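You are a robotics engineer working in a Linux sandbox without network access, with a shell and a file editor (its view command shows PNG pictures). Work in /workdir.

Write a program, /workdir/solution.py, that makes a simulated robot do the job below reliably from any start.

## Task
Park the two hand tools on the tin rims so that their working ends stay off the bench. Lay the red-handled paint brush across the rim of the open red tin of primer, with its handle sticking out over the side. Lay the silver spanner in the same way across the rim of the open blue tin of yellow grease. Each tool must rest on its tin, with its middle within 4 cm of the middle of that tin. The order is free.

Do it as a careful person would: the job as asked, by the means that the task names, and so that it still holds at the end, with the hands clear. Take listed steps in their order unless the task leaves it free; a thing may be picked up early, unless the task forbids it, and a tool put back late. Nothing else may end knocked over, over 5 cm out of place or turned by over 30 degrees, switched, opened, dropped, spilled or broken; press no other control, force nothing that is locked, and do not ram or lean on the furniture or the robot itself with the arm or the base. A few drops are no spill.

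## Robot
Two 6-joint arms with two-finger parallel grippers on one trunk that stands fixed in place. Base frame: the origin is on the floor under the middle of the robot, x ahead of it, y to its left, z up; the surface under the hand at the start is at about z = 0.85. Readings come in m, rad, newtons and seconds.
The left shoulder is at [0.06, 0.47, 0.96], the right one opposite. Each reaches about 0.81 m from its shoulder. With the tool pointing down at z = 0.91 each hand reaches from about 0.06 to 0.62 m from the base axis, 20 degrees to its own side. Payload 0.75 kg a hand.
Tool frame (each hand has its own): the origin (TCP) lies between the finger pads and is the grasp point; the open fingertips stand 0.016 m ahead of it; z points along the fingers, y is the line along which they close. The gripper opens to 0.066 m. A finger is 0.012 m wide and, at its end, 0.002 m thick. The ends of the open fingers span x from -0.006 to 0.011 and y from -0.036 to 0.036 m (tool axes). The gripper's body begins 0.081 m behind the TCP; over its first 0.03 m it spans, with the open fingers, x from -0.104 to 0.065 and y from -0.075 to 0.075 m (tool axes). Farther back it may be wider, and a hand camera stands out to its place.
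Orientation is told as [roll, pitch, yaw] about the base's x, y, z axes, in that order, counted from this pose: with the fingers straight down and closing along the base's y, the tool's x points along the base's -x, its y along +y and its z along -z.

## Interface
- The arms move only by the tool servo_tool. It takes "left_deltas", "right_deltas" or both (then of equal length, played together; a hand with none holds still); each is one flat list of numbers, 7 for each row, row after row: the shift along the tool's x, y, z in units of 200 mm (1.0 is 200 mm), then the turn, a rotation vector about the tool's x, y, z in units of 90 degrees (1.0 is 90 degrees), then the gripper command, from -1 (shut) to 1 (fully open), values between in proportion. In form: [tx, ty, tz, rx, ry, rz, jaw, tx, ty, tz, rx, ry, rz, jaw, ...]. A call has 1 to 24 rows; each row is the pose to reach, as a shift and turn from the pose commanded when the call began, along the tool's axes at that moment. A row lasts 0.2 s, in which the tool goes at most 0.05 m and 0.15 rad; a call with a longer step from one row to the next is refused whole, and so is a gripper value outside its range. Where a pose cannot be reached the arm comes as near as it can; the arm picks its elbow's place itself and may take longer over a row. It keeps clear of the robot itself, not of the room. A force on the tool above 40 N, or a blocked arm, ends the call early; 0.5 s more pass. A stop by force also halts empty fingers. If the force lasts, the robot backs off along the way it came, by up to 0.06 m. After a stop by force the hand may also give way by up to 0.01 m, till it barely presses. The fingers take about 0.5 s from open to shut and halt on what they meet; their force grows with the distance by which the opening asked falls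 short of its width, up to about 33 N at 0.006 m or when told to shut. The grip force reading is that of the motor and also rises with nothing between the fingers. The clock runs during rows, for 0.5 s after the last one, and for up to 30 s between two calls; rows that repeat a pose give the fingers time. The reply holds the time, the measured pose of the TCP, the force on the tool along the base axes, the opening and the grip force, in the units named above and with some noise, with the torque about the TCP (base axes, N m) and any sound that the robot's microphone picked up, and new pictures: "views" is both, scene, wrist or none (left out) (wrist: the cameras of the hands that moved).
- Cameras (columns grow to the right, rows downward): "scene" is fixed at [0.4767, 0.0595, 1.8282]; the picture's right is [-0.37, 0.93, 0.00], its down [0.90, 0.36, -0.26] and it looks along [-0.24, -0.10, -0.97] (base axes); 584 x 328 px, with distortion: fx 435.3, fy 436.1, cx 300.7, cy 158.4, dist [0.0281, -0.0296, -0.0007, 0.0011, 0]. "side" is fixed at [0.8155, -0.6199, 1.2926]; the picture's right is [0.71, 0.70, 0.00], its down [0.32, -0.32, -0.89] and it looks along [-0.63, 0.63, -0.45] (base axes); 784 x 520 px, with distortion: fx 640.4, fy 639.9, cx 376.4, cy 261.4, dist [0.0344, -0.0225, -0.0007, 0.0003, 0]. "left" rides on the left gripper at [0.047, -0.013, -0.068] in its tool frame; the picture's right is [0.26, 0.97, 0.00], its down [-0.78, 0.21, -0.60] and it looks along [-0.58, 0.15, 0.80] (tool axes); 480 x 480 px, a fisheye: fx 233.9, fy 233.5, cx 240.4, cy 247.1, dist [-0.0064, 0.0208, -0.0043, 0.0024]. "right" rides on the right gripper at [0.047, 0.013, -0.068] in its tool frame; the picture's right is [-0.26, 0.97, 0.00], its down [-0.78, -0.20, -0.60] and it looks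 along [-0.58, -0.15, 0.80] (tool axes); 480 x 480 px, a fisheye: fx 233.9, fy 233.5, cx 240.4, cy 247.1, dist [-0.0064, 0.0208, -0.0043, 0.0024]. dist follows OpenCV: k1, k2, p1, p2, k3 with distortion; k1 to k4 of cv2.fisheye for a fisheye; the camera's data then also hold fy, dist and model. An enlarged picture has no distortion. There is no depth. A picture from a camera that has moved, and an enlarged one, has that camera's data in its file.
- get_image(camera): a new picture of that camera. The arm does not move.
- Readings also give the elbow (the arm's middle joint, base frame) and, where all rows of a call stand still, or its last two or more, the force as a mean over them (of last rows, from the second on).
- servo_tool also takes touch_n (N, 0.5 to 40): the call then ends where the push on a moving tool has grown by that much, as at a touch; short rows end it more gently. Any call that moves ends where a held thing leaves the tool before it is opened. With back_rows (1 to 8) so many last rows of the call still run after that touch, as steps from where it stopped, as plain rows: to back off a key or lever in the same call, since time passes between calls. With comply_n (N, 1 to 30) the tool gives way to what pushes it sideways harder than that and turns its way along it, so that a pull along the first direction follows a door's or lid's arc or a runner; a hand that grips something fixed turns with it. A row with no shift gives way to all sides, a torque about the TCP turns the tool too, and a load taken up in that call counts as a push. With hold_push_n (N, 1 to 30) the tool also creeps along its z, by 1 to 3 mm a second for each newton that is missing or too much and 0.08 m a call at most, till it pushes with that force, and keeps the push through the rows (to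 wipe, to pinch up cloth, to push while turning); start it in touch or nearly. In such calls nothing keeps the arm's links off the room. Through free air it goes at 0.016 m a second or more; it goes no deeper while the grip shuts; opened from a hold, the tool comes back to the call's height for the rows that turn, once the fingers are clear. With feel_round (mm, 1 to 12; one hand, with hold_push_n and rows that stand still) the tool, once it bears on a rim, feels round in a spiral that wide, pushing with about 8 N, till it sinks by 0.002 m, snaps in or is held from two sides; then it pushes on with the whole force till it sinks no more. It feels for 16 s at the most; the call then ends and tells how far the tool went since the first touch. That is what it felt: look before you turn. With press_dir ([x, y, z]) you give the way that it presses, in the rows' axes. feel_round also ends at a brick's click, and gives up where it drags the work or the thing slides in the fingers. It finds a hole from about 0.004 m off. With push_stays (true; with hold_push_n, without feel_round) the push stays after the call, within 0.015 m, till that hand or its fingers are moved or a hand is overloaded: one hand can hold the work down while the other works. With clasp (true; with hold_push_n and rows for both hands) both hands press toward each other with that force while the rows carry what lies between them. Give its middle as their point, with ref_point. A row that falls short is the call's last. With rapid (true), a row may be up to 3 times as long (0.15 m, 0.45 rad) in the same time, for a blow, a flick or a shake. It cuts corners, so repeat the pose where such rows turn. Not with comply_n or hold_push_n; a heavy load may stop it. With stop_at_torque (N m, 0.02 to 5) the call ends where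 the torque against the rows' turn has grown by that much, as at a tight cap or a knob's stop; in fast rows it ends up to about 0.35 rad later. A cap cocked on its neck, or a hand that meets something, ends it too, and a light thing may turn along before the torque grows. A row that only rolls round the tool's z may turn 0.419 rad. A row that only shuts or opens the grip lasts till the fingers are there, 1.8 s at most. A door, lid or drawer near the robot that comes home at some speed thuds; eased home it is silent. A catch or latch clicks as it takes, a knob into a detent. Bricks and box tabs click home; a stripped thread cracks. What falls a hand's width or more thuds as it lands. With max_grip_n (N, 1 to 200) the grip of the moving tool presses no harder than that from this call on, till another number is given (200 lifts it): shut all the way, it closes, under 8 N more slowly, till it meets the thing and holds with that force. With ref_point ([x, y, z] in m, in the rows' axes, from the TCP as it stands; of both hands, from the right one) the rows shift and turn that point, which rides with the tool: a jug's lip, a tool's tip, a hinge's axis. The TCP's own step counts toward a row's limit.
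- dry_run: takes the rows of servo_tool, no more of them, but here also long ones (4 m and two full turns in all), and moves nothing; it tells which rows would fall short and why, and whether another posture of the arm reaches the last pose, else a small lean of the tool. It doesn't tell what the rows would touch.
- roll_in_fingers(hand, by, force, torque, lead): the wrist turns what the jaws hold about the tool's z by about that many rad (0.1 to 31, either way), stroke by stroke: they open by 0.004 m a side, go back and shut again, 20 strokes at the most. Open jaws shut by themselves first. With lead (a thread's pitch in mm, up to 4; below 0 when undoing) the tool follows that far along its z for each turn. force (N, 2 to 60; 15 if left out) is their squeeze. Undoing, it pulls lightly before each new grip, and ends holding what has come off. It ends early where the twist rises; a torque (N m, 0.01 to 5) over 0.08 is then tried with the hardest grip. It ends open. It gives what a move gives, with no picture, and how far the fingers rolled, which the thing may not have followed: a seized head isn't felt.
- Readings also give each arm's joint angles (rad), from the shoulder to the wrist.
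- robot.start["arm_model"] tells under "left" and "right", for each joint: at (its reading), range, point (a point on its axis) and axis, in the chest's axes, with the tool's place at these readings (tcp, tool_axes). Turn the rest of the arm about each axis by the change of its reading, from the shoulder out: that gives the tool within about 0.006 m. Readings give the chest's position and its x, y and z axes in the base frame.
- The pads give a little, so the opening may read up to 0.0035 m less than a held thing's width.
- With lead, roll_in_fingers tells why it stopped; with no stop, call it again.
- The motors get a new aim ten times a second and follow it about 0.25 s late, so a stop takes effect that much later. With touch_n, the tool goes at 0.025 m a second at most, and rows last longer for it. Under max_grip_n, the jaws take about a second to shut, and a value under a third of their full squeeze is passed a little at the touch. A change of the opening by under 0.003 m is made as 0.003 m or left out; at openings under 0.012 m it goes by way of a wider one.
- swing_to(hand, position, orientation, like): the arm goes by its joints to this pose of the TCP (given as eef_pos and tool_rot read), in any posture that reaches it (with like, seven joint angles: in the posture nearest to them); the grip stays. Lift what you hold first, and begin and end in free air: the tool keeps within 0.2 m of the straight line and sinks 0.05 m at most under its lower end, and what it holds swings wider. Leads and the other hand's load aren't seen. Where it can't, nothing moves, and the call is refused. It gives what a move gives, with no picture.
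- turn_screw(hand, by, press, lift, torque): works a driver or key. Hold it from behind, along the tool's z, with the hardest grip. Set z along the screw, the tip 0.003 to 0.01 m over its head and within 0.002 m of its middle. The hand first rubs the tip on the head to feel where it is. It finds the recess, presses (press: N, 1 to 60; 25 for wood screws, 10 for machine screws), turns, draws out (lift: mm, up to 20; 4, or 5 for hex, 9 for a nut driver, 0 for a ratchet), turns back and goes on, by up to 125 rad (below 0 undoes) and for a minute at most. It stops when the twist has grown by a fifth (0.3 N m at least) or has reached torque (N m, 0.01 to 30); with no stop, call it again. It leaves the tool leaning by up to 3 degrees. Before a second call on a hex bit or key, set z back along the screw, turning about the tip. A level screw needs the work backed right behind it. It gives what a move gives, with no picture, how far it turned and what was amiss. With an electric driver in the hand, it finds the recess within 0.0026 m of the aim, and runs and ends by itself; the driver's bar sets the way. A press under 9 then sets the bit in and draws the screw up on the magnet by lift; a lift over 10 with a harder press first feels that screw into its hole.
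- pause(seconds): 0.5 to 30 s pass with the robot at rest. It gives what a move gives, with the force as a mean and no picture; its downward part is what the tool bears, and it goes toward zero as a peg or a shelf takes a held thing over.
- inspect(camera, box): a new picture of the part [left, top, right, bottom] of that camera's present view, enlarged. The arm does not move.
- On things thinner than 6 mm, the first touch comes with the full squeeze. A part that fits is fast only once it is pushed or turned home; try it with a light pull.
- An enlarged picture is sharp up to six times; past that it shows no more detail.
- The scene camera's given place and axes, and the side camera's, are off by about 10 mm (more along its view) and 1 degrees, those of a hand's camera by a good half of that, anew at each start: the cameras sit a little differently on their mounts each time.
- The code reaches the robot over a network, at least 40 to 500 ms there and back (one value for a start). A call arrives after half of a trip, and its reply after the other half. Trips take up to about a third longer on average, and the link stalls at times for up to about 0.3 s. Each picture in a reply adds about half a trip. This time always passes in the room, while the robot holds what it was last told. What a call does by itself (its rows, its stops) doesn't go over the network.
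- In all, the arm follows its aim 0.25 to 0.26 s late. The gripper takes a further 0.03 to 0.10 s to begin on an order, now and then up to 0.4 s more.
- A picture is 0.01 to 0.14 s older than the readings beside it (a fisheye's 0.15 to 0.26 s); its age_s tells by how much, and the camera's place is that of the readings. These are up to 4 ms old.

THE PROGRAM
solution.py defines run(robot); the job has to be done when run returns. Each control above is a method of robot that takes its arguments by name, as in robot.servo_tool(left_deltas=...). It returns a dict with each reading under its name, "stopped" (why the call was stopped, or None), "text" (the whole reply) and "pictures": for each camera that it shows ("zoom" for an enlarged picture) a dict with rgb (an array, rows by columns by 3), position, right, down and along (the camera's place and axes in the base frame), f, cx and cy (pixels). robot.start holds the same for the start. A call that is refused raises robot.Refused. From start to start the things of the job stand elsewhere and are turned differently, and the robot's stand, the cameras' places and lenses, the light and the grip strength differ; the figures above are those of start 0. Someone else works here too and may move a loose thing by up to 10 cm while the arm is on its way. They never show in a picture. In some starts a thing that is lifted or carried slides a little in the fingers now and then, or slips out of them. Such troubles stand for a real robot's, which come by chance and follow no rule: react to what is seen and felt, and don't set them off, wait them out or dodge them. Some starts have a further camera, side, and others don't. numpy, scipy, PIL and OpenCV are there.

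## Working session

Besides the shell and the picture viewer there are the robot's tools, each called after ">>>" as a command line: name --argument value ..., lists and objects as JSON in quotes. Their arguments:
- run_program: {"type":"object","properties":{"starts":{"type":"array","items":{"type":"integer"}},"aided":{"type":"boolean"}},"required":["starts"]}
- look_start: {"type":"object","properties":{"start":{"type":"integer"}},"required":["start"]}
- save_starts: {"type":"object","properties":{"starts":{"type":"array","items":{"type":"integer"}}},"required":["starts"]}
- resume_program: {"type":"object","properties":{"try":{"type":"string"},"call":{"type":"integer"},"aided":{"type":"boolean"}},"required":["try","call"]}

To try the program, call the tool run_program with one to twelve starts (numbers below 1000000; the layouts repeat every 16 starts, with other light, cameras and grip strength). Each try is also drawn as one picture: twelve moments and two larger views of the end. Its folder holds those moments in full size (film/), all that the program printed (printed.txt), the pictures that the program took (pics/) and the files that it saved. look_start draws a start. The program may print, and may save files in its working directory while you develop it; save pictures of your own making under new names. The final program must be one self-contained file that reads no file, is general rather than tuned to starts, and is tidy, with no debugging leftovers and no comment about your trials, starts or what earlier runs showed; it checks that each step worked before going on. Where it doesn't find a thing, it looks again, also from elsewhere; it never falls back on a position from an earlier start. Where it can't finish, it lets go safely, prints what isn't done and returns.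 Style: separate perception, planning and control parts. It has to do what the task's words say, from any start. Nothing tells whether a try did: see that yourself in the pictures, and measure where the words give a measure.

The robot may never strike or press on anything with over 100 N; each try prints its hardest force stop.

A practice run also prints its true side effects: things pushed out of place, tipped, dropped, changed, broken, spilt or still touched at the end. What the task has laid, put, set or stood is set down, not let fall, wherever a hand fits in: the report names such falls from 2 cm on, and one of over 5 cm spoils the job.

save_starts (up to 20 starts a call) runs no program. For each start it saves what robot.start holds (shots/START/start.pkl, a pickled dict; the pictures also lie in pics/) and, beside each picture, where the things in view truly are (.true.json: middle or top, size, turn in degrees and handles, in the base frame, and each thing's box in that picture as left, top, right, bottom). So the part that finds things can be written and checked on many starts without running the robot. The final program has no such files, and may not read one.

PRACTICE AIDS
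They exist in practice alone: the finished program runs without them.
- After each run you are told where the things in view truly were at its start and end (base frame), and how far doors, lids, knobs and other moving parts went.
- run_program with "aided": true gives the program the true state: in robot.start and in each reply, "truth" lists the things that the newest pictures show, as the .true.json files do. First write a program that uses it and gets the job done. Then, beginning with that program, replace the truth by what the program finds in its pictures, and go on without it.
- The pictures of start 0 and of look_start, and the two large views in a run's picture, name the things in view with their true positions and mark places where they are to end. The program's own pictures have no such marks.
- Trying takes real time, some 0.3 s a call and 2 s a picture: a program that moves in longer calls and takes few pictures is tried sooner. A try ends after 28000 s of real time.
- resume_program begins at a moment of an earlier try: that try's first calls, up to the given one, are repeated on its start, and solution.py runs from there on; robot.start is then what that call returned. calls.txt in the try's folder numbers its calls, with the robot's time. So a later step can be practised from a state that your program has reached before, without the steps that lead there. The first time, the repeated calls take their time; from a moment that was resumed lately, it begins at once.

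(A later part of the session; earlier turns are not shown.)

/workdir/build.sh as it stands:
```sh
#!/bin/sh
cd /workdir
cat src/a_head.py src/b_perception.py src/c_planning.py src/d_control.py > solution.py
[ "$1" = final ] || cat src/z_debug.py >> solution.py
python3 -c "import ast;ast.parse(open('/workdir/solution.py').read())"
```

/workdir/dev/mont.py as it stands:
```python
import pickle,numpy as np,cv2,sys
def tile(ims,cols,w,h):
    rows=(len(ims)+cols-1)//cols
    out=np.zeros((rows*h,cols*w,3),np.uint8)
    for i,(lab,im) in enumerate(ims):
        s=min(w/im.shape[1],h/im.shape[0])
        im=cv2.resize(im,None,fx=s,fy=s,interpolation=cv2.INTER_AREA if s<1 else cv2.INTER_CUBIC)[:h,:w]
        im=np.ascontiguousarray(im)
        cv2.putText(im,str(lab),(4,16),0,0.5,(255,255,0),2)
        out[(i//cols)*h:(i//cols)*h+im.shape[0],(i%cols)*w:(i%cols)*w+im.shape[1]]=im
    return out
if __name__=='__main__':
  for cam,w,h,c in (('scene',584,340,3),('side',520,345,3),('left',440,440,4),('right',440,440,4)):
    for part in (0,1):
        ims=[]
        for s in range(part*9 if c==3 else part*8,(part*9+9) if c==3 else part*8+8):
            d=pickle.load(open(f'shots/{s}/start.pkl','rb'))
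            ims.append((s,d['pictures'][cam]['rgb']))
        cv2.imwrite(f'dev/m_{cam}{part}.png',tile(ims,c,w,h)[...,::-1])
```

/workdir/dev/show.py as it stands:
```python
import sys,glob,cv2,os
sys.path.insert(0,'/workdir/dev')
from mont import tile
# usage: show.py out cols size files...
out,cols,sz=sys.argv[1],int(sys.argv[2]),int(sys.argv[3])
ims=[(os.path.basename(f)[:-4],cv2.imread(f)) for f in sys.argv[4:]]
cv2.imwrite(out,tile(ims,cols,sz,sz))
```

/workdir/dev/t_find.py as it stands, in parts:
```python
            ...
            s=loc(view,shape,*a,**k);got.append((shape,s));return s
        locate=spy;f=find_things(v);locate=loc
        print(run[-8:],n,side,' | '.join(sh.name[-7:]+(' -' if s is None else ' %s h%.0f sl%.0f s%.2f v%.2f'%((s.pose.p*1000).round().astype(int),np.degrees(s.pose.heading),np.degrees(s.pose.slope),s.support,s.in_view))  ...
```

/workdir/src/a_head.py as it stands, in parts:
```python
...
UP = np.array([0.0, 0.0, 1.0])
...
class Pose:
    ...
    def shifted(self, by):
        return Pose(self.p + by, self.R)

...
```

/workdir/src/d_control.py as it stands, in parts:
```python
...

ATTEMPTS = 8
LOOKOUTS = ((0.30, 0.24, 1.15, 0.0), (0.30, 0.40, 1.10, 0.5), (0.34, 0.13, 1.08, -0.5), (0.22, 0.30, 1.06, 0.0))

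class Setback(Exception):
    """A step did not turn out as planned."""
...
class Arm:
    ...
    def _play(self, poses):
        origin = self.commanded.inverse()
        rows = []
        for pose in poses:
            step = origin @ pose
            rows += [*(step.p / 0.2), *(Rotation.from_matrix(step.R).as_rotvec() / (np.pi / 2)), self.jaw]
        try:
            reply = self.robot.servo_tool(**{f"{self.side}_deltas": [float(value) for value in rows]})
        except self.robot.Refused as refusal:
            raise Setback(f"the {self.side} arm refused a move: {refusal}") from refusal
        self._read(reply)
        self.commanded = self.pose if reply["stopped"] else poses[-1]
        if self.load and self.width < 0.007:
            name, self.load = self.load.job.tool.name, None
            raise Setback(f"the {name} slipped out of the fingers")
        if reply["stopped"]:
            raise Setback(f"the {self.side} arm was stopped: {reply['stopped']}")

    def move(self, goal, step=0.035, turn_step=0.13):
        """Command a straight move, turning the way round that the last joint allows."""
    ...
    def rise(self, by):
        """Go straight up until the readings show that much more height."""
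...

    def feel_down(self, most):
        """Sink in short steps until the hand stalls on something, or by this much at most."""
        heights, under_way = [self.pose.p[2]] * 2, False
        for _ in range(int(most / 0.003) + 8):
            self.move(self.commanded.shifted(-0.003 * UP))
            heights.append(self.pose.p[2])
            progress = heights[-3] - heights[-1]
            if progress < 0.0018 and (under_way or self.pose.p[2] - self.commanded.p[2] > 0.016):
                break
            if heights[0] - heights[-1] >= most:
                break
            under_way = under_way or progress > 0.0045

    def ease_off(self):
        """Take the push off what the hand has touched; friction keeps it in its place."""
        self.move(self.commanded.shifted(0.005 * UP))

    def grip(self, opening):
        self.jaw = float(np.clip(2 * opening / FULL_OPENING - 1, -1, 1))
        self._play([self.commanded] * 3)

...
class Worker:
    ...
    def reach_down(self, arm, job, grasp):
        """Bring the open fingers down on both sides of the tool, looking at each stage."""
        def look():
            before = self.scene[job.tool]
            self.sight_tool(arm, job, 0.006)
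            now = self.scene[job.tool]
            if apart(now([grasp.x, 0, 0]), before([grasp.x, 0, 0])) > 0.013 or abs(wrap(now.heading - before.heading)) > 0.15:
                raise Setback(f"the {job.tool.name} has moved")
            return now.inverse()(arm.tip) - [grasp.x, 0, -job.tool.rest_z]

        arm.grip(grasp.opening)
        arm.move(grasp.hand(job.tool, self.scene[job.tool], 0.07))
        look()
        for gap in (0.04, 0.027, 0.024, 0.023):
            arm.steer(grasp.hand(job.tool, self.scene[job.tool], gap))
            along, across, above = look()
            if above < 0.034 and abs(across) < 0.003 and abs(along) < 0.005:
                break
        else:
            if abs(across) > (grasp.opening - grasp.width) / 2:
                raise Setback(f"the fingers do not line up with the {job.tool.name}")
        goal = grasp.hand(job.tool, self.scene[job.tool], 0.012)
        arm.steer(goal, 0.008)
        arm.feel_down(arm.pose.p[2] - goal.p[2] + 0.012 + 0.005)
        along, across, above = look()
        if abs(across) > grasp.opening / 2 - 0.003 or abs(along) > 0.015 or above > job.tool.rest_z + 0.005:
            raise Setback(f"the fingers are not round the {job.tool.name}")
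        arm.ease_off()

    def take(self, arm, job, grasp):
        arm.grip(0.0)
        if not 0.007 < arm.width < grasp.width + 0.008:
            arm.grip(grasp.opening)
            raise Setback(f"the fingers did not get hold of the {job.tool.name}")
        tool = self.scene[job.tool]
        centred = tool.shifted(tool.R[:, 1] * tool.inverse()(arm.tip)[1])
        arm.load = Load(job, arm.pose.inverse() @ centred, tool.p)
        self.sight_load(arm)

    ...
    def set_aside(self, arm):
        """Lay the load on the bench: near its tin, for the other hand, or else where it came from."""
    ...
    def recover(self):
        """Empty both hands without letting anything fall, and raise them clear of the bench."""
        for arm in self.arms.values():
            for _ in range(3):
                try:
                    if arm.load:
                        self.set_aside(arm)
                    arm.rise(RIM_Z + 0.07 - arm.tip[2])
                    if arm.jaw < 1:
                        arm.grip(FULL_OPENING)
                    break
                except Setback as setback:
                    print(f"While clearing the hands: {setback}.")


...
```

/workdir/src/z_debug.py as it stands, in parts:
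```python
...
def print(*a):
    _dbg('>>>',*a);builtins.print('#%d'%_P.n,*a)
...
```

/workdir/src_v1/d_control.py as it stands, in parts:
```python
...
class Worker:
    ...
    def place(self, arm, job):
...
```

```bash
cd /workdir && sed -i 's/locate=spy;f=find_things(v);locate=loc/import replay;replay.locate=spy;f=find_things(v);replay.locate=loc/' dev/t_find.py && python3 dev/t_find.py 004_start0 004_start6 004_start15 && python3 dev/show.py dev/v.png 2 800 $(ls runs/004_start15/pics/*.png | tail -2)
```

```text
4_start0 3 left mer tin [393 242 896] h1 sl1 s1.00 v1.00 | ase tin [362 -53 896] h-0 sl2 s1.00 v1.00 | t brush [404  86 878] h-1 sl0 s0.97 v0.95 | spanner - [False, False] 6.0s
4_start0 4 right mer tin - | ase tin [356 -64 880] h-0 sl-1 s1.00 v1.00 | t brush [398  62 850] h1 sl-1 s0.91 v0.96 | spanner [ 392 -289  849] h-136 sl1 s0.99 v1.00 [False, False] 6.3s
4_start0 102 left mer tin [394 242 895] h-1 sl1 s0.73 v1.00 | ase tin [363 -54 895] h-1 sl3 s0.89 v1.00 | t brush [395 243 912] h11 sl1 s0.95 v0.67 | spanner [362 -53 898] h-110 sl-1 s0.96 v0.80 [True, True] 6.7s
4_start0 104 right mer tin - | ase tin [358 -65 880] h-1 sl-1 s0.90 v1.00 | t brush - | spanner [359 -62 878] h-111 sl2 s0.97 v1.00 [False, True] 6.6s
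4_start6 3 left mer tin [367 192 891] h-3 sl-1 s1.00 v1.00 | ase tin [ 350 -129  890] h-13 sl-0 s0.98 v0.52 | t brush [378  42 869] h-177 sl1 s0.96 v1.00 | spanner - [False, False] 6.2s
4_start6 4 right mer tin - | ase tin [ 334 -115  887] h2 sl-3 s1.00 v1.00 | t brush [349  47 860] h-172 sl4 s0.89 v0.84 | spanner [ 384 -459  841] h-86 sl-1 s0.99 v1.00 [False, False] 6.2s
4_start6 104 left mer tin [368 191 888] h-2 sl-1 s0.74 v1.00 | ase tin [ 350 -130  888] h-3 sl-1 s0.83 v0.55 | t brush [369 192 901] h-170 sl0 s0.96 v0.74 | spanner [ 374 -181  852] h-44 sl-2 s0.84 v0.72 [True, False] 7.5s
4_start6 106 right mer tin - | ase tin [ 335 -115  885] h-1 sl-3 s0.89 v1.00 | t brush - | spanner [ 334 -111  887] h-39 sl-1 s0.96 v1.00 [False, True] 6.2s
_start15 3 left mer tin [382 353 898] h-0 sl1 s1.00 v1.00 | ase tin [330 115 891] h-2 sl2 s1.00 v1.00 | t brush [361 242 873] h-1 sl1 s1.00 v1.00 | spanner - [False, False] 6.2s
_start15 4 right mer tin - | ase tin - | t brush - | spanner [ 305 -125  849] h69 sl-0 s0.99 v1.00 [False, False] 7.1s
_start15 101 left mer tin [383 353 897] h-0 sl0 s0.73 v1.00 | ase tin [330 114 891] h-0 sl2 s0.85 v1.00 | t brush [384 353 914] h13 sl1 s0.97 v0.67 | spanner [342 110 862] h41 sl2 s0.66 v1.00 [True, False] 7.7s
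_start15 103 right mer tin - | ase tin - | t brush - | spanner - [False, False] 6.5s
```

View /workdir/dev/v.png

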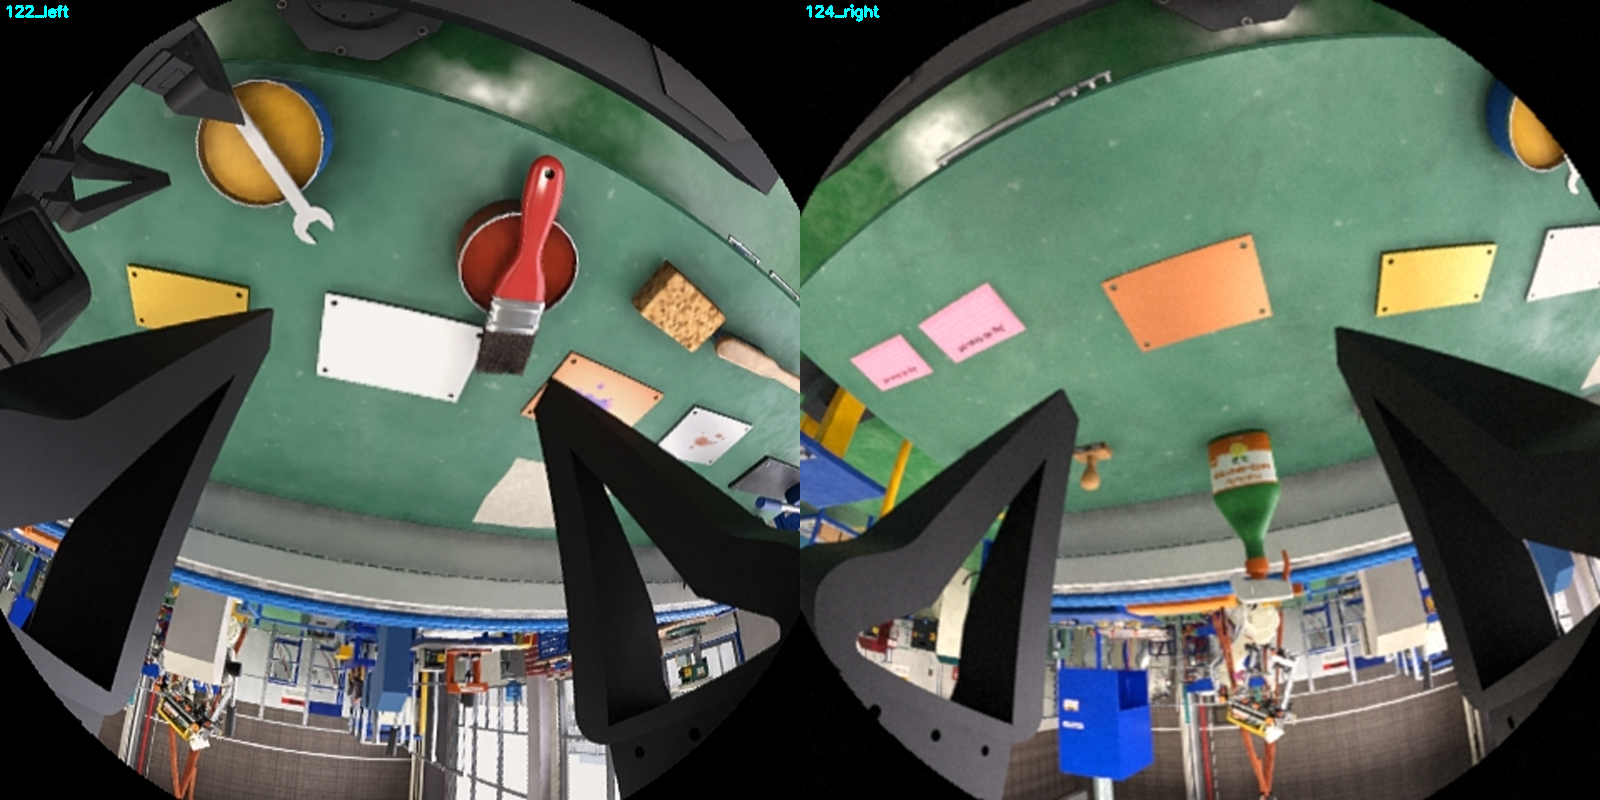

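>>> run_program --starts '[1,6,15,2]' --aided true

```text
start 1: the program ran to its end; ended at 324 s after 227 calls; force stops 1, the hardest at 40 N; side effects: none; picture: runs/005_start1/film.png
truly, at the start (base frame, m): paint brush middle [0.353, 0.24, 0.858], turned 0.0 degrees; open primer tin middle [0.306, 0.358, 0.87], turned 120.0 degrees; seventeen millimetre spanner middle [0.342, -0.121, 0.854], turned 176.0 degrees; open grease tin middle [0.387, 0.041, 0.87], turned 26.0 degrees; bronze slide plate middle [0.525, 0.02, 0.854], turned -92.0 degrees; bare stop plate middle [0.525, 0.28, 0.854], turned -88.0 degrees; sanding block middle [0.345, 0.56, 0.865], turned -98.0 degrees; spatter shield middle [0.485, -0.27, 0.851], turned -87.0 degrees; oversprayed earth plate middle [0.525, 0.56, 0.852], turned -94.0 degrees
truly, at the end (base frame, m): paint brush middle [0.319, 0.358, 0.898], turned 26.0 degrees; open primer tin middle [0.306, 0.358, 0.87], turned 120.0 degrees; seventeen millimetre spanner middle [0.388, 0.044, 0.892], turned -129.0 degrees; open grease tin middle [0.387, 0.041, 0.87], turned 26.0 degrees; sanding block middle [0.345, 0.56, 0.865], turned -98.0 degrees; job card middle [0.425, -0.53, 0.851], turned -86.0 degrees; spatter shield middle [0.485, -0.27, 0.851], turned -87.0 degrees; oversprayed earth plate middle [0.525, 0.56, 0.852], turned -94.0 degrees; bare stop plate middle [0.525, 0.28, 0.854], turned -88.0 degrees; wire brush middle [0.345, 0.77, 0.87], turned -86.0 degrees; job card middle [0.425, -0.7, 0.851], turned -93.0 degrees
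truly, parts that move: screws drawer slides from 0 (shut) to 464 (open) mm: 0 at the start, 0 to 0 on the way, 0 at the end
#32 Setback: the paint brush slipped out of the fingers.
#59 Setback: the spanner slipped out of the fingers.
#89 Setback: the paint brush slipped out of the fingers.
#166 Setback: the left arm was stopped: stopped in row 1 (left hand): the force on the tool passed its limit at 40 N (the readings are from after the stop); the commanded pose is now the measured one.
#227 The paint brush rests on the primer tin, 10 mm from its middle.
#227 The spanner rests on the grease tin, 4 mm from its middle.

start 6: the program ran to its end; ended at 178 s after 107 calls; force stops 0; side effects: none; picture: runs/005_start6/film.png
truly, at the start (base frame, m): paint brush middle [0.387, 0.045, 0.858], turned -175.0 degrees; open primer tin middle [0.371, 0.199, 0.87], turned -125.0 degrees; seventeen millimetre spanner middle [0.393, -0.465, 0.854], turned -89.0 degrees; open grease tin middle [0.362, -0.117, 0.87], turned 46.0 degrees; bare stop plate middle [0.575, 0.073, 0.854], turned -88.0 degrees; sanding block middle [0.395, 0.353, 0.865], turned -98.0 degrees; oversprayed earth plate middle [0.575, 0.353, 0.852], turned -94.0 degrees; bronze slide plate middle [0.575, -0.187, 0.854], turned -92.0 degrees; spatter shield middle [0.535, -0.37, 0.851], turned -87.0 degrees
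truly, at the end (base frame, m): paint brush middle [0.364, 0.196, 0.898], turned -164.0 degrees; open primer tin middle [0.371, 0.199, 0.87], turned -125.0 degrees; seventeen millimetre spanner middle [0.36, -0.11, 0.892], turned -31.0 degrees; open grease tin middle [0.362, -0.117, 0.87], turned 46.0 degrees; sanding block middle [0.395, 0.353, 0.865], turned -98.0 degrees; wire brush middle [0.395, 0.67, 0.87], turned -86.0 degrees; spatter shield middle [0.535, -0.37, 0.851], turned -87.0 degrees; job card middle [0.475, -0.63, 0.851], turned -86.0 degrees; oversprayed earth plate middle [0.575, 0.353, 0.852], turned -94.0 degrees; rusty foot plate middle [0.575, 0.613, 0.854], turned -87.0 degrees; bronze slide plate middle [0.575, -0.187, 0.854], turned -92.0 degrees
truly, parts that move: screws drawer slides from 0 (shut) to 464 (open) mm: 0 at the start, 0 to 0 on the way, 0 at the end; bolts drawer slides from 0 (shut) to 464 (open) mm: 0 at the start, 0 to 0 on the way, 0 at the end
#107 The paint brush rests on the primer tin, 6 mm from its middle.
#107 The spanner rests on the grease tin, 10 mm from its middle.

start 15: the program ran to its end; ended at 301 s after 194 calls; force stops 0; side effects: none; picture: runs/005_start15/film.png
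truly, at the start (base frame, m): paint brush middle [0.353, 0.244, 0.858], turned 0.0 degrees; open primer tin middle [0.369, 0.356, 0.87], turned -90.0 degrees; seventeen millimetre spanner middle [0.317, -0.122, 0.854], turned 68.0 degrees; open grease tin middle [0.318, 0.116, 0.87], turned -92.0 degrees; sanding block middle [0.345, 0.564, 0.865], turned -98.0 degrees; bronze slide plate middle [0.525, 0.024, 0.854], turned -92.0 degrees; bare stop plate middle [0.525, 0.284, 0.854], turned -88.0 degrees; oversprayed earth plate middle [0.525, 0.564, 0.852], turned -94.0 degrees; spatter shield middle [0.485, -0.27, 0.851], turned -87.0 degrees; wire brush middle [0.345, 0.77, 0.87], turned -86.0 degrees
truly, at the end (base frame, m): paint brush middle [0.382, 0.36, 0.898], turned 12.0 degrees; open primer tin middle [0.369, 0.356, 0.87], turned -90.0 degrees; seventeen millimetre spanner middle [0.318, 0.12, 0.892], turned 69.0 degrees; open grease tin middle [0.318, 0.116, 0.87], turned -92.0 degrees; sanding block middle [0.345, 0.564, 0.865], turned -98.0 degrees; job card middle [0.425, -0.53, 0.851], turned -86.0 degrees; spatter shield middle [0.485, -0.27, 0.851], turned -87.0 degrees; bare stop plate middle [0.525, 0.284, 0.854], turned -88.0 degrees; oversprayed earth plate middle [0.525, 0.564, 0.852], turned -94.0 degrees; wire brush middle [0.345, 0.77, 0.87], turned -86.0 degrees; job card middle [0.425, -0.7, 0.851], turned -93.0 degrees
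#79 Setback: the spanner slipped out of the fingers.
#106 Setback: the spanner slipped out of the fingers.
#136 Setback: the spanner slipped out of the fingers.
#194 The paint brush rests on the primer tin, 7 mm from its middle.
#194 The spanner rests on the grease tin, 3 mm from its middle.

start 2: the program ran to its end; ended at 209 s after 119 calls; force stops 0; side effects: none; picture: runs/005_start2/film.png
truly, at the start (base frame, m): paint brush middle [0.403, 0.057, 0.858], turned 0.0 degrees; open primer tin middle [0.423, 0.195, 0.87], turned -76.0 degrees; seventeen millimetre spanner middle [0.368, -0.278, 0.854], turned -30.0 degrees; open grease tin middle [0.384, -0.057, 0.87], turned 90.0 degrees; bronze slide plate middle [0.575, -0.163, 0.854], turned -92.0 degrees; bare stop plate middle [0.575, 0.097, 0.854], turned -88.0 degrees; sanding block middle [0.395, 0.377, 0.865], turned -98.0 degrees; spatter shield middle [0.535, -0.37, 0.851], turned -87.0 degrees; oversprayed earth plate middle [0.575, 0.377, 0.852], turned -94.0 degrees
truly, at the end (base frame, m): paint brush middle [0.434, 0.196, 0.898], turned 17.0 degrees; open primer tin middle [0.423, 0.195, 0.87], turned -76.0 degrees; seventeen millimetre spanner middle [0.385, -0.053, 0.892], turned -9.0 degrees; open grease tin middle [0.384, -0.057, 0.87], turned 90.0 degrees; sanding block middle [0.395, 0.377, 0.865], turned -98.0 degrees; wire brush middle [0.395, 0.67, 0.87], turned -86.0 degrees; spatter shield middle [0.535, -0.37, 0.851], turned -87.0 degrees; oversprayed earth plate middle [0.575, 0.377, 0.852], turned -94.0 degrees; job card middle [0.475, -0.63, 0.851], turned -86.0 degrees; rusty foot plate middle [0.575, 0.637, 0.854], turned -87.0 degrees
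truly, parts that move: screws drawer slides from 0 (shut) to 464 (open) mm: 0 at the start, 0 to 0 on the way, 0 at the end
#119 The paint brush rests on the primer tin, 15 mm from its middle.
#119 The spanner rests on the grease tin, 5 mm from its middle.
```

```bash
cd /workdir && show(){ grep -n -B$2 -A1 '>>> Setback' runs/$1/dbg.txt | cut -d- -f2- | cut -c1-175; }; show 005_start1 11
```

```text
   025_left fol mer tin: none | true [306 358 870] y120 t0 
   025_left fol t brush: p [349 243 861] h4 sl-1.2 s0.87 v0.98 tip@[-29.3  -1.   -2.2] rel2 | true [353 240 858] y0 t0 
 #26 t41 l n2 cmd [317.5 241.9 859.5] [4 0 0] lag [ 2.8 -2.   7.3] F [-3  2 14] w42.2 g0  
-- take
 #27 t42 l n3 cmd [317.5 241.9 859.5] [4 0 0] lag [ 3.  -4.1  7.3] F [-3  0  8] w21.8 g30  
   028_left fol t brush: p [349 241 861] h6 sl-1.2 s0.83 v0.67 tip@[-29.3   0.4  -2.4] rel2 | true [353 238 858] y2 t0 
-- bring_over_tin
 #29 t44 l n6 cmd [317.5 241.9 930.5] [4 0 0] lag [ -2.5   2.2 -10.9] F [ -1   0 -11] w21.7 g30  
 #30 t45 l n3 cmd [317.5 241.9 948.3] [4 0 0] lag [ -2.2   2.1 -11. ] F [ -1   0 -10] w21.7 g30  
   031_left fol t brush: p [343 247 931] h6 sl-2.6 s0.80 v0.64 tip@[-28.8   0.5  -2.7] rel1 | true [349 246 928] y3 t3 
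 #32 t49 l n7 cmd [277.3 349.1 936.4] [18  1  0] lag [ 20.2 -52.7   3.1] F [ 3 -1  2] w0.0 g24 stopped in row 4 (left hand): the held thing left the tool; the commanded pose i
59:>>> Setback: the paint brush slipped out of the fingers.
 #33 t50 l n4 cmd [297.5 296.4 979. ] [11  1  1] lag [-1.   0.3 -9.3] F [  0  -2 -10] w0.0 g24  
-
 #52 t82 r n2 cmd [ 319.2 -126.9  861.2] [ -6 -12   0] lag [1.6 3.3 7.3] F [2 2 6] w35.0 g0  
 #53 t83 r n2 cmd [ 319.2 -126.9  858.2] [ -6 -12   0] lag [1.7 3.5 9.5] F [ 0  2 12] w35.2 g0  
 #54 t84 r n2 cmd [ 319.2 -126.9  855.2] [ -6 -12   0] lag [ 1.8  3.8 12.4] F [-1  2 18] w35.8 g2  
   055_right fol ase tin: none | true [387  41 870] y26 t0 
   055_right fol spanner: p [ 344 -126  850] h174 sl1.2 s0.97 v1.00 tip@[20.9 -1.5  5.1] rel-13 | true [ 342 -121  854] y176 t0 
 #56 t85 r n2 cmd [ 319.2 -126.9  860.2] [ -6 -12   0] lag [1.7 3.6 7.4] F [-4 -3  8] w35.3 g1  
-- take
 #57 t87 r n3 cmd [ 319.2 -126.9  860.2] [ -6 -12   0] lag [1.8 1.6 7.5] F [ -5 -10   6] w13.3 g30  
   058_right fol spanner: p [ 344 -128  851] h174 sl1.2 s0.94 v0.69 tip@[20.7 -0.4  4.7] rel-13 | true [ 342 -123  854] y176 t0 
-- bring_over_tin
 #59 t89 r n7 cmd [ 319.2 -126.9  936.6] [ -6 -12   0] lag [  0.1  -0.7 -16. ] F [-5 -6 -2] w0.0 g22 stopped in row 6 (right hand): the held thing left the tool; the commanded
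107:>>> Setback: the spanner slipped out of the fingers.
 #60 t91 r n5 cmd [ 319.3 -127.6  978.9] [ -6 -11  -1] lag [ -0.9  -1.9 -13.6] F [ 0  0 -9] w0.0 g22  
-
 #82 t124 l n2 cmd [284.9 244.3 864.4] [24  0  0] lag [ 4.8 -3.4  2.3] F [ 1  0 11] w42.7 g0  
 #83 t125 l n2 cmd [284.9 244.3 861.4] [24  0  0] lag [ 5.2 -3.8  5.1] F [ 2 -3 21] w41.8 g0  
 #84 t126 l n2 cmd [284.9 244.3 858.4] [24  0  0] lag [ 5.3 -3.9  8. ] F [ 1  1 28] w41.6 g0  
   085_left fol mer tin: none | true [306 358 870] y120 t0 
   085_left fol t brush: p [316 255 860] h24 sl-1.6 s0.87 v1.00 tip@[-30.5  -2.1  -2.5] rel2 | true [321 253 858] y20 t0 
 #86 t128 l n2 cmd [284.9 244.3 863.4] [24  0  0] lag [ 5.2 -3.8  3.1] F [ 0  1 14] w41.6 g0  
-- take
 #87 t129 l n3 cmd [284.9 244.3 863.4] [24  0  0] lag [ 5.2 -3.8  3.1] F [ 3 -4 14] w21.8 g30  
   088_left fol t brush: p [317 254 861] h25 sl-1.7 s0.83 v0.65 tip@[-30.4   0.4  -2.8] rel2 | true [322 252 858] y21 t1 
-- bring_over_tin
 #89 t131 l n6 cmd [284.9 244.3 935.5] [24  0  0] lag [ -0.3   1.6 -11.9] F [1 1 0] w0.0 g23 stopped in row 6 (left hand): the held thing left the tool; the commanded pose is 
157:>>> Setback: the paint brush slipped out of the fingers.
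 #90 t133 l n5 cmd [284.6 245.9 979. ] [24  1  2] lag [ -1.8   2.9 -10.2] F [-1 -1 -9] w0.0 g24  
-
 #158 t224 l n2 cmd [278.5 248.4 870. ] [26  0  0] lag [ 2.7 -2.5  5.9] F [ 2 -2  6] w43.0 g0  
 #159 t225 l n2 cmd [278.5 248.4 867. ] [26  0  0] lag [ 2.5 -2.5  5. ] F [ 2 -2  8] w43.0 g0  
 #160 t226 l n2 cmd [278.5 248.4 864. ] [26  0  0] lag [ 1.8 -1.6  4.7] F [ 1 -3  7] w43.0 g0  
 #161 t227 l n2 cmd [278.5 248.4 861. ] [26  0  0] lag [ 1.9 -1.6  5.6] F [ 2 -2 12] w43.1 g0  
 #162 t228 l n2 cmd [278.5 248.4 858. ] [26  0  0] lag [ 2.2 -1.9  8.6] F [ 4 -4 25] w43.9 g2  
 #163 t229 l n2 cmd [278.5 248.4 855. ] [26  0  0] lag [ 2.4 -2.1 11.6] F [ 1 -2 33] w44.4 g4  
   164_left fol mer tin: none | true [306 358 870] y120 t0 
   164_left fol t brush: p [308 262 860] h26 sl-1.4 s0.86 v1.00 tip@[-31.7  -1.3  -2.2] rel2 | true [313 260 858] y22 t0 
 #165 t230 l n2 cmd [278.5 248.4 860. ] [26  0  0] lag [ 2.1 -1.8  6.6] F [-1  1 17] w43.7 g2  
-- take
 #166 t231 l n3 cmd [278.5 248.4 860. ] [26  0  0] lag [1.3 0.5 6.5] F [ 4 -6  0] w26.8 g5 stopped in row 1 (left hand): the force on the tool passed its limit at 40 N (the re
279:>>> Setback: the left arm was stopped: stopped in row 1 (left hand): the force on the tool passed its limit at 40 N (the readings are from after the stop); the commanded p
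 #167 t233 l n9 cmd [279.8 248.9 979. ] [26  0 -1] lag [ -1.6   1.3 -10.5] F [  0  -1 -11] w21.4 g30  
```

```bash
cd /workdir && show(){ grep -n -B$2 -A1 '>>> Setback' runs/$1/dbg.txt | cut -d- -f2- | cut -c1-175; }; show 005_start15 12; grep -E 'plan_grasp' runs/005_start15/dbg.txt
```

```text
-- feel_down
 #71 t116 r n2 cmd [ 310.4 -143.7  862.8] [ 68 -22   0] lag [1.9 1.8 8.2] F [0 0 7] w35.0 g0  
 #72 t117 r n2 cmd [ 310.4 -143.7  859.8] [ 68 -22   0] lag [2.5 2.5 9.1] F [ 1 -1 10] w34.9 g0  
 #73 t118 r n2 cmd [ 310.4 -143.7  856.8] [ 68 -22   0] lag [ 2.6  2.7 12. ] F [ 1 -2 16] w34.9 g0  
 #74 t119 r n2 cmd [ 310.4 -143.7  853.8] [ 68 -22   0] lag [ 2.7  2.7 15. ] F [ 0 -6 22] w35.1 g0  
   075_right fol spanner: p [ 321 -123  852] h68 sl-0.1 s0.81 v0.90 tip@[-14.   -0.    6.2] rel24 | true [ 317 -122  854] y68 t0 
 #76 t120 r n2 cmd [ 310.4 -143.7  858.8] [ 68 -22   0] lag [ 2.7  2.5 10. ] F [ 1 -4 12] w35.1 g0  
-- take
 #77 t121 r n3 cmd [ 310.4 -143.7  858.8] [ 68 -22   0] lag [0.  4.3 9.7] F [ 0  0 10] w13.4 g24  
   078_right fol spanner: p [ 318 -122  852] h67 sl-0.4 s0.74 v0.58 tip@[-13.5   0.3   5.1] rel24 | true [ 315 -121  854] y67 t0 
-- bring_over_tin
 #79 t124 r n6 cmd [ 310.4 -143.7  932.2] [ 68 -22   0] lag [-2.2 -2.4 -9.1] F [2 2 1] w0.0 g18 stopped in row 6 (right hand): the held thing left the tool; the commanded pose
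137:>>> Setback: the spanner slipped out of the fingers.
 #80 t126 r n5 cmd [ 308.2 -146.1  978.3] [ 68 -21   1] lag [ -0.2  -0.7 -11.7] F [  1   0 -10] w0.0 g18  
-
-- feel_down
 #98 t159 r n2 cmd [ 310.7 -155.3  865.2] [ 78 -22   0] lag [0.9 2.7 7. ] F [1 2 7] w34.9 g0  
 #99 t160 r n2 cmd [ 310.7 -155.3  862.2] [ 78 -22   0] lag [1.2 2.8 7.5] F [ 1  0 12] w35.0 g0  
 #100 t161 r n2 cmd [ 310.7 -155.3  859.2] [ 78 -22   0] lag [ 1.5  2.8 10.5] F [ 2 -2 20] w35.3 g0  
 #101 t162 r n2 cmd [ 310.7 -155.3  856.2] [ 78 -22   0] lag [ 1.7  2.8 13.5] F [-1 -7 25] w35.5 g1  
   102_right fol spanner: p [ 317 -132  852] h78 sl0.4 s0.98 v0.90 tip@[-15.1   0.5   6.2] rel23 | true [ 315 -133  854] y78 t0 
 #103 t163 r n2 cmd [ 310.7 -155.3  861.2] [ 78 -22   0] lag [1.5 2.6 8.4] F [-6 -8 13] w35.3 g1  
-- take
 #104 t164 r n3 cmd [ 310.7 -155.3  861.2] [ 78 -22   0] lag [-3.   4.6  8.3] F [-7 -4 10] w13.4 g24  
   105_right fol spanner: p [ 313 -131  853] h77 sl-0.0 s0.94 v0.61 tip@[-14.9   0.2   4.8] rel23 | true [ 310 -131  854] y77 t0 
-- bring_over_tin
 #106 t167 r n6 cmd [ 310.7 -155.3  933. ] [ 78 -22   0] lag [ -3.6  -2.8 -11.9] F [3 2 1] w0.0 g17 stopped in row 6 (right hand): the held thing left the tool; the commanded 
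179:>>> Setback: the spanner slipped out of the fingers.
 #107 t168 r n5 cmd [ 307.1 -158.1  978.3] [ 78 -21   1] lag [ -1.   -1.5 -11.3] F [  2   0 -10] w0.0 g18  
-
 #127 t205 r n2 cmd [ 306.5 -162.6  859.9] [ 78 -22   0] lag [1.7 3.4 9.6] F [ 0 -3 17] w35.1 g1  
 #128 t206 r n2 cmd [ 306.5 -162.6  856.9] [ 78 -22   0] lag [ 2.1  3.2 12.7] F [-1 -5 24] w35.6 g2  
   129_right fol spanner: p [ 313 -138  853] h78 sl0.4 s0.98 v0.90 tip@[-15.4  -0.8   6.1] rel23 | true [ 310 -140  854] y78 t0 
 #130 t207 r n2 cmd [ 306.5 -162.6  861.9] [ 78 -22   0] lag [1.9 3.  7.7] F [-1 -2 10] w35.4 g1  
-- take
 #131 t208 r n3 cmd [ 306.5 -162.6  861.9] [ 78 -22   0] lag [-1.2  4.1  7.4] F [-6 -3  7] w13.4 g24  
   132_right fol spanner: p [ 310 -139  854] h77 sl-0.0 s0.97 v0.60 tip@[-14.9   0.1   4.4] rel23 | true [ 308 -139  854] y77 t1 
-- bring_over_tin
 #133 t210 r n6 cmd [ 306.5 -162.6  933.3] [ 78 -22   0] lag [ -3.   -2.1 -13.4] F [  0   1 -11] w13.4 g24  
 #134 t212 r n3 cmd [ 306.5 -162.6  953.9] [ 78 -22   0] lag [ -2.2  -2.  -12.2] F [  2   1 -12] w13.4 g24  
   135_right fol spanner: p [ 309 -145  926] h77 sl-1.4 s0.92 v0.60 tip@[-14.9   0.2   4.2] rel22 | true [ 307 -145  926] y77 t1 
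 #136 t214 r n14 cmd [321.3  96.5 941. ] [ 73 -23  -5] lag [ -11.1 -192.2   10.6] F [-3 -3 -2] w0.0 g17 stopped in row 4 (right hand): the held thing left the tool; the comman
224:>>> Setback: the spanner slipped out of the fingers.
 #137 t215 r n3 cmd [310.2 -95.7 978.2] [ 76 -22  -1] lag [ -0.6  -0.9 -13.3] F [ 1  0 -9] w0.0 g18  
    plan_grasp left x-30 open43 flip0 pitch0 roll0 0.1s
    plan_grasp left x-30 open43 flip0 pitch0 roll0 0.0s
    plan_grasp right x-15 open35 flip0 pitch-22 roll0 0.2s
    plan_grasp right x-15 open35 flip0 pitch-22 roll0 0.1s
    plan_grasp right x-15 open35 flip0 pitch-22 roll0 0.2s
    plan_grasp right x-15 open35 flip0 pitch-22 roll0 0.2s
    plan_grasp right x-15 open35 flip0 pitch-22 roll0 0.2s
    plan_grasp right x-15 open35 flip0 pitch-22 roll0 0.2s
    plan_grasp right x-15 open35 flip0 pitch-22 roll0 0.2s
    plan_grasp right x-15 open35 flip0 pitch-22 roll0 0.2s
```

```bash
cd /workdir && cat > solution.py <<'E'
import numpy as np
def run(robot):
    print([k for k in robot.start])
    from scipy.spatial.transform import Rotation as R
    up=(R.from_euler('xyz',np.radians([0,-22,68])).as_matrix()@np.diag([-1.,1,-1])).T@[0,0,1]
    for i in range(10):
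        d=up*0.010/0.2
        r=robot.servo_tool(right_deltas=[*map(float,d),0,0,0,-1],views='wrist')
        t=[t for t in r['truth'] if 'spanner' in t['name']]
        print(i,r['time'],np.round(r['right_eef_pos'],4),r['right_width'],r['stopped'],t and (t[0]['centre'],t[0].get('tilt')))
        if r['stopped']: print(r['text'][:900]);break
E
sed -n 76,80p runs/005_start15/calls.txt
```

```text
76 119.8 s servo_tool
77 121.2 s servo_tool
78 121.3 s get_image
79 124.1 s servo_tool
80 125.7 s servo_tool
```

>>> resume_program --try "005_start15" --call 78 --aided true

```text
start 15: the program ran to its end; ended at 126 s after 5 calls; force stops 0; side effects: ring spanner lies in grease tin, not on its rim; picture: runs/006_start15/film.png
truly, at the start (base frame, m): paint brush middle [0.353, 0.244, 0.858], turned 0.0 degrees; open primer tin middle [0.369, 0.356, 0.87], turned -90.0 degrees; seventeen millimetre spanner middle [0.317, -0.122, 0.854], turned 68.0 degrees; open grease tin middle [0.318, 0.116, 0.87], turned -92.0 degrees; sanding block middle [0.345, 0.564, 0.865], turned -98.0 degrees; bronze slide plate middle [0.525, 0.024, 0.854], turned -92.0 degrees; bare stop plate middle [0.525, 0.284, 0.854], turned -88.0 degrees; oversprayed earth plate middle [0.525, 0.564, 0.852], turned -94.0 degrees; spatter shield middle [0.485, -0.27, 0.851], turned -87.0 degrees; wire brush middle [0.345, 0.77, 0.87], turned -86.0 degrees
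truly, at the end (base frame, m): paint brush middle [0.382, 0.36, 0.898], turned 12.0 degrees; open primer tin middle [0.369, 0.356, 0.87], turned -90.0 degrees; seventeen millimetre spanner middle [0.309, -0.132, 0.854], turned 70.0 degrees; open grease tin middle [0.318, 0.116, 0.87], turned -92.0 degrees; spatter shield middle [0.485, -0.27, 0.851], turned -87.0 degrees; bronze slide plate middle [0.525, 0.024, 0.854], turned -92.0 degrees; sanding block middle [0.345, 0.564, 0.865], turned -98.0 degrees; bare stop plate middle [0.525, 0.284, 0.854], turned -88.0 degrees; oversprayed earth plate middle [0.525, 0.564, 0.852], turned -94.0 degrees; wire brush middle [0.345, 0.77, 0.87], turned -86.0 degrees; job card middle [0.425, -0.53, 0.851], turned -86.0 degrees
truly, parts that move: screws drawer slides from 0 (shut) to 464 (open) mm: 0 at the start, 0 to 0 on the way, 0 at the end
['stopped', 'text', 'time', 'left_eef_pos', 'left_tool_rot', 'left_ft_force', 'left_ft_torque', 'left_width', 'left_gripper_force', 'left_joint angles', 'left_elbow', 'right_eef_pos', 'right_tool_rot', 'right_ft_force', 'right_ft_torque', 'right_width', 'right_gripper_force', 'right_joint angles', 'right_elbow', 'chest position', 'chest axes', 'taken', 'truth', 'pictures', 'arm_model']
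0 122.3 [ 0.3093 -0.1418  0.8687] 0.0134 None ([0.314, -0.123, 0.854], 0)
1 123.1 [ 0.3065 -0.1459  0.8696] 0.0134 None ([0.311, -0.128, 0.855], 1)
2 123.9 [ 0.306  -0.1471  0.8782] 0.0134 None ([0.31, -0.129, 0.863], 1)
3 124.7 [ 0.3059 -0.1473  0.8878] 0.0134 None ([0.31, -0.129, 0.873], 1)
4 126.3 [ 0.307  -0.146   0.9001] 0.0 stopped in row 1 (right hand): the held thing left the tool; the commanded pose is now the measured one ([0.309, -0.132, 0.854], 0)
time: 126.3
left_eef_pos: [0.2991, 0.4198, 1.122]
left_tool_rot: [0.001, -0.012, 0.005]
left_ft_force: [-0.1, -1.0, 1.3]
left_ft_torque: [0.08, 0.01, 0.03]
left_width: 0.0657
left_gripper_force: 0.0
left_joint angles: [0.211, -0.367, 0.0, 1.735, -0.003, 1.763, 0.215]
left_elbow: [0.009, 0.4811, 1.2609]
right_eef_pos: [0.307, -0.146, 0.9001]
right_tool_rot: [0.012, -0.37, 1.19]
right_ft_force: [0.1, 0.6, -0.1]
right_ft_torque: [-0.06, 0.01, -0.01]
right_width: 0.0
right_gripper_force: 18.1
right_joint angles: [0.855, 0.101, 0.0, 2.058, 0.216, 0.648, -0.489]
right_elbow: [0.1191, -0.402, 1.2522]
right joints allow a turn about the tool's z of: [3.491, -2.443]
chest position: [-0.0001, 0.0001, 0.9601]
chest axes: [[1.0, 0.0, 0.0], [0.0, 1.0, 0.0], [0.0, 0.0, 1.0]]
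stopped in row 1 (right hand): the held thing left the tool; the commanded pose is now the measured one
```

```bash
cd /workdir && python3 - <<'E'
s=open('src/d_control.py').read()
a=s.index('    def feel_down'); b=s.index('    def grip(')
s=s[:a]+'''    def feel_down(self, most):
        """Sink in short steps until the hand stalls on something, or by this much at most."""
        step = 0.002
        heights, under_way = [self.pose.p[2]] * 2, False
        for _ in range(int(most / step) + 12):
            self.move(self.commanded.shifted(-step * UP))
            heights.append(self.pose.p[2])
            pace = (heights[-3] - heights[-1]) / (2 * step)
            if pace < 0.27 and (under_way or self.pose.p[2] - self.commanded.p[2] > 0.014):
                break
            if heights[0] - heights[-1] >= most:
                break
            under_way = under_way or pace > 0.75
        # Take the push off; the joints' friction keeps the hand in its place.
        self.move(self.commanded.shifted(max(0.0, self.pose.p[2] - self.commanded.p[2] - 0.002) * UP))

'''+s[b:]
s=s.replace("        arm.ease_off()\n","")
s=s.replace('''            arm.grip(grasp.opening)
            raise Setback(f"the fingers did not get hold''','''            raise Setback(f"the fingers did not get hold''')
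s=s.replace('''                        self.set_aside(arm)
                    arm.rise(''','''                        self.set_aside(arm)
                    elif arm.jaw < 1 and arm.width > EMPTY:
                        arm.grip(arm.width + 0.01)
                    arm.rise(''')
s=s.replace("self.width < 0.007:","self.width < EMPTY:").replace("if not 0.007 < arm.width <","if not EMPTY < arm.width <")
s=s.replace("ATTEMPTS = 8\n","ATTEMPTS = 10               # for each tool\nEMPTY = 0.007               # shut fingers that read less than this hold nothing\n")
open('src/d_control.py','w').write(s)
E
./build.sh
```

```text
(no output)
```

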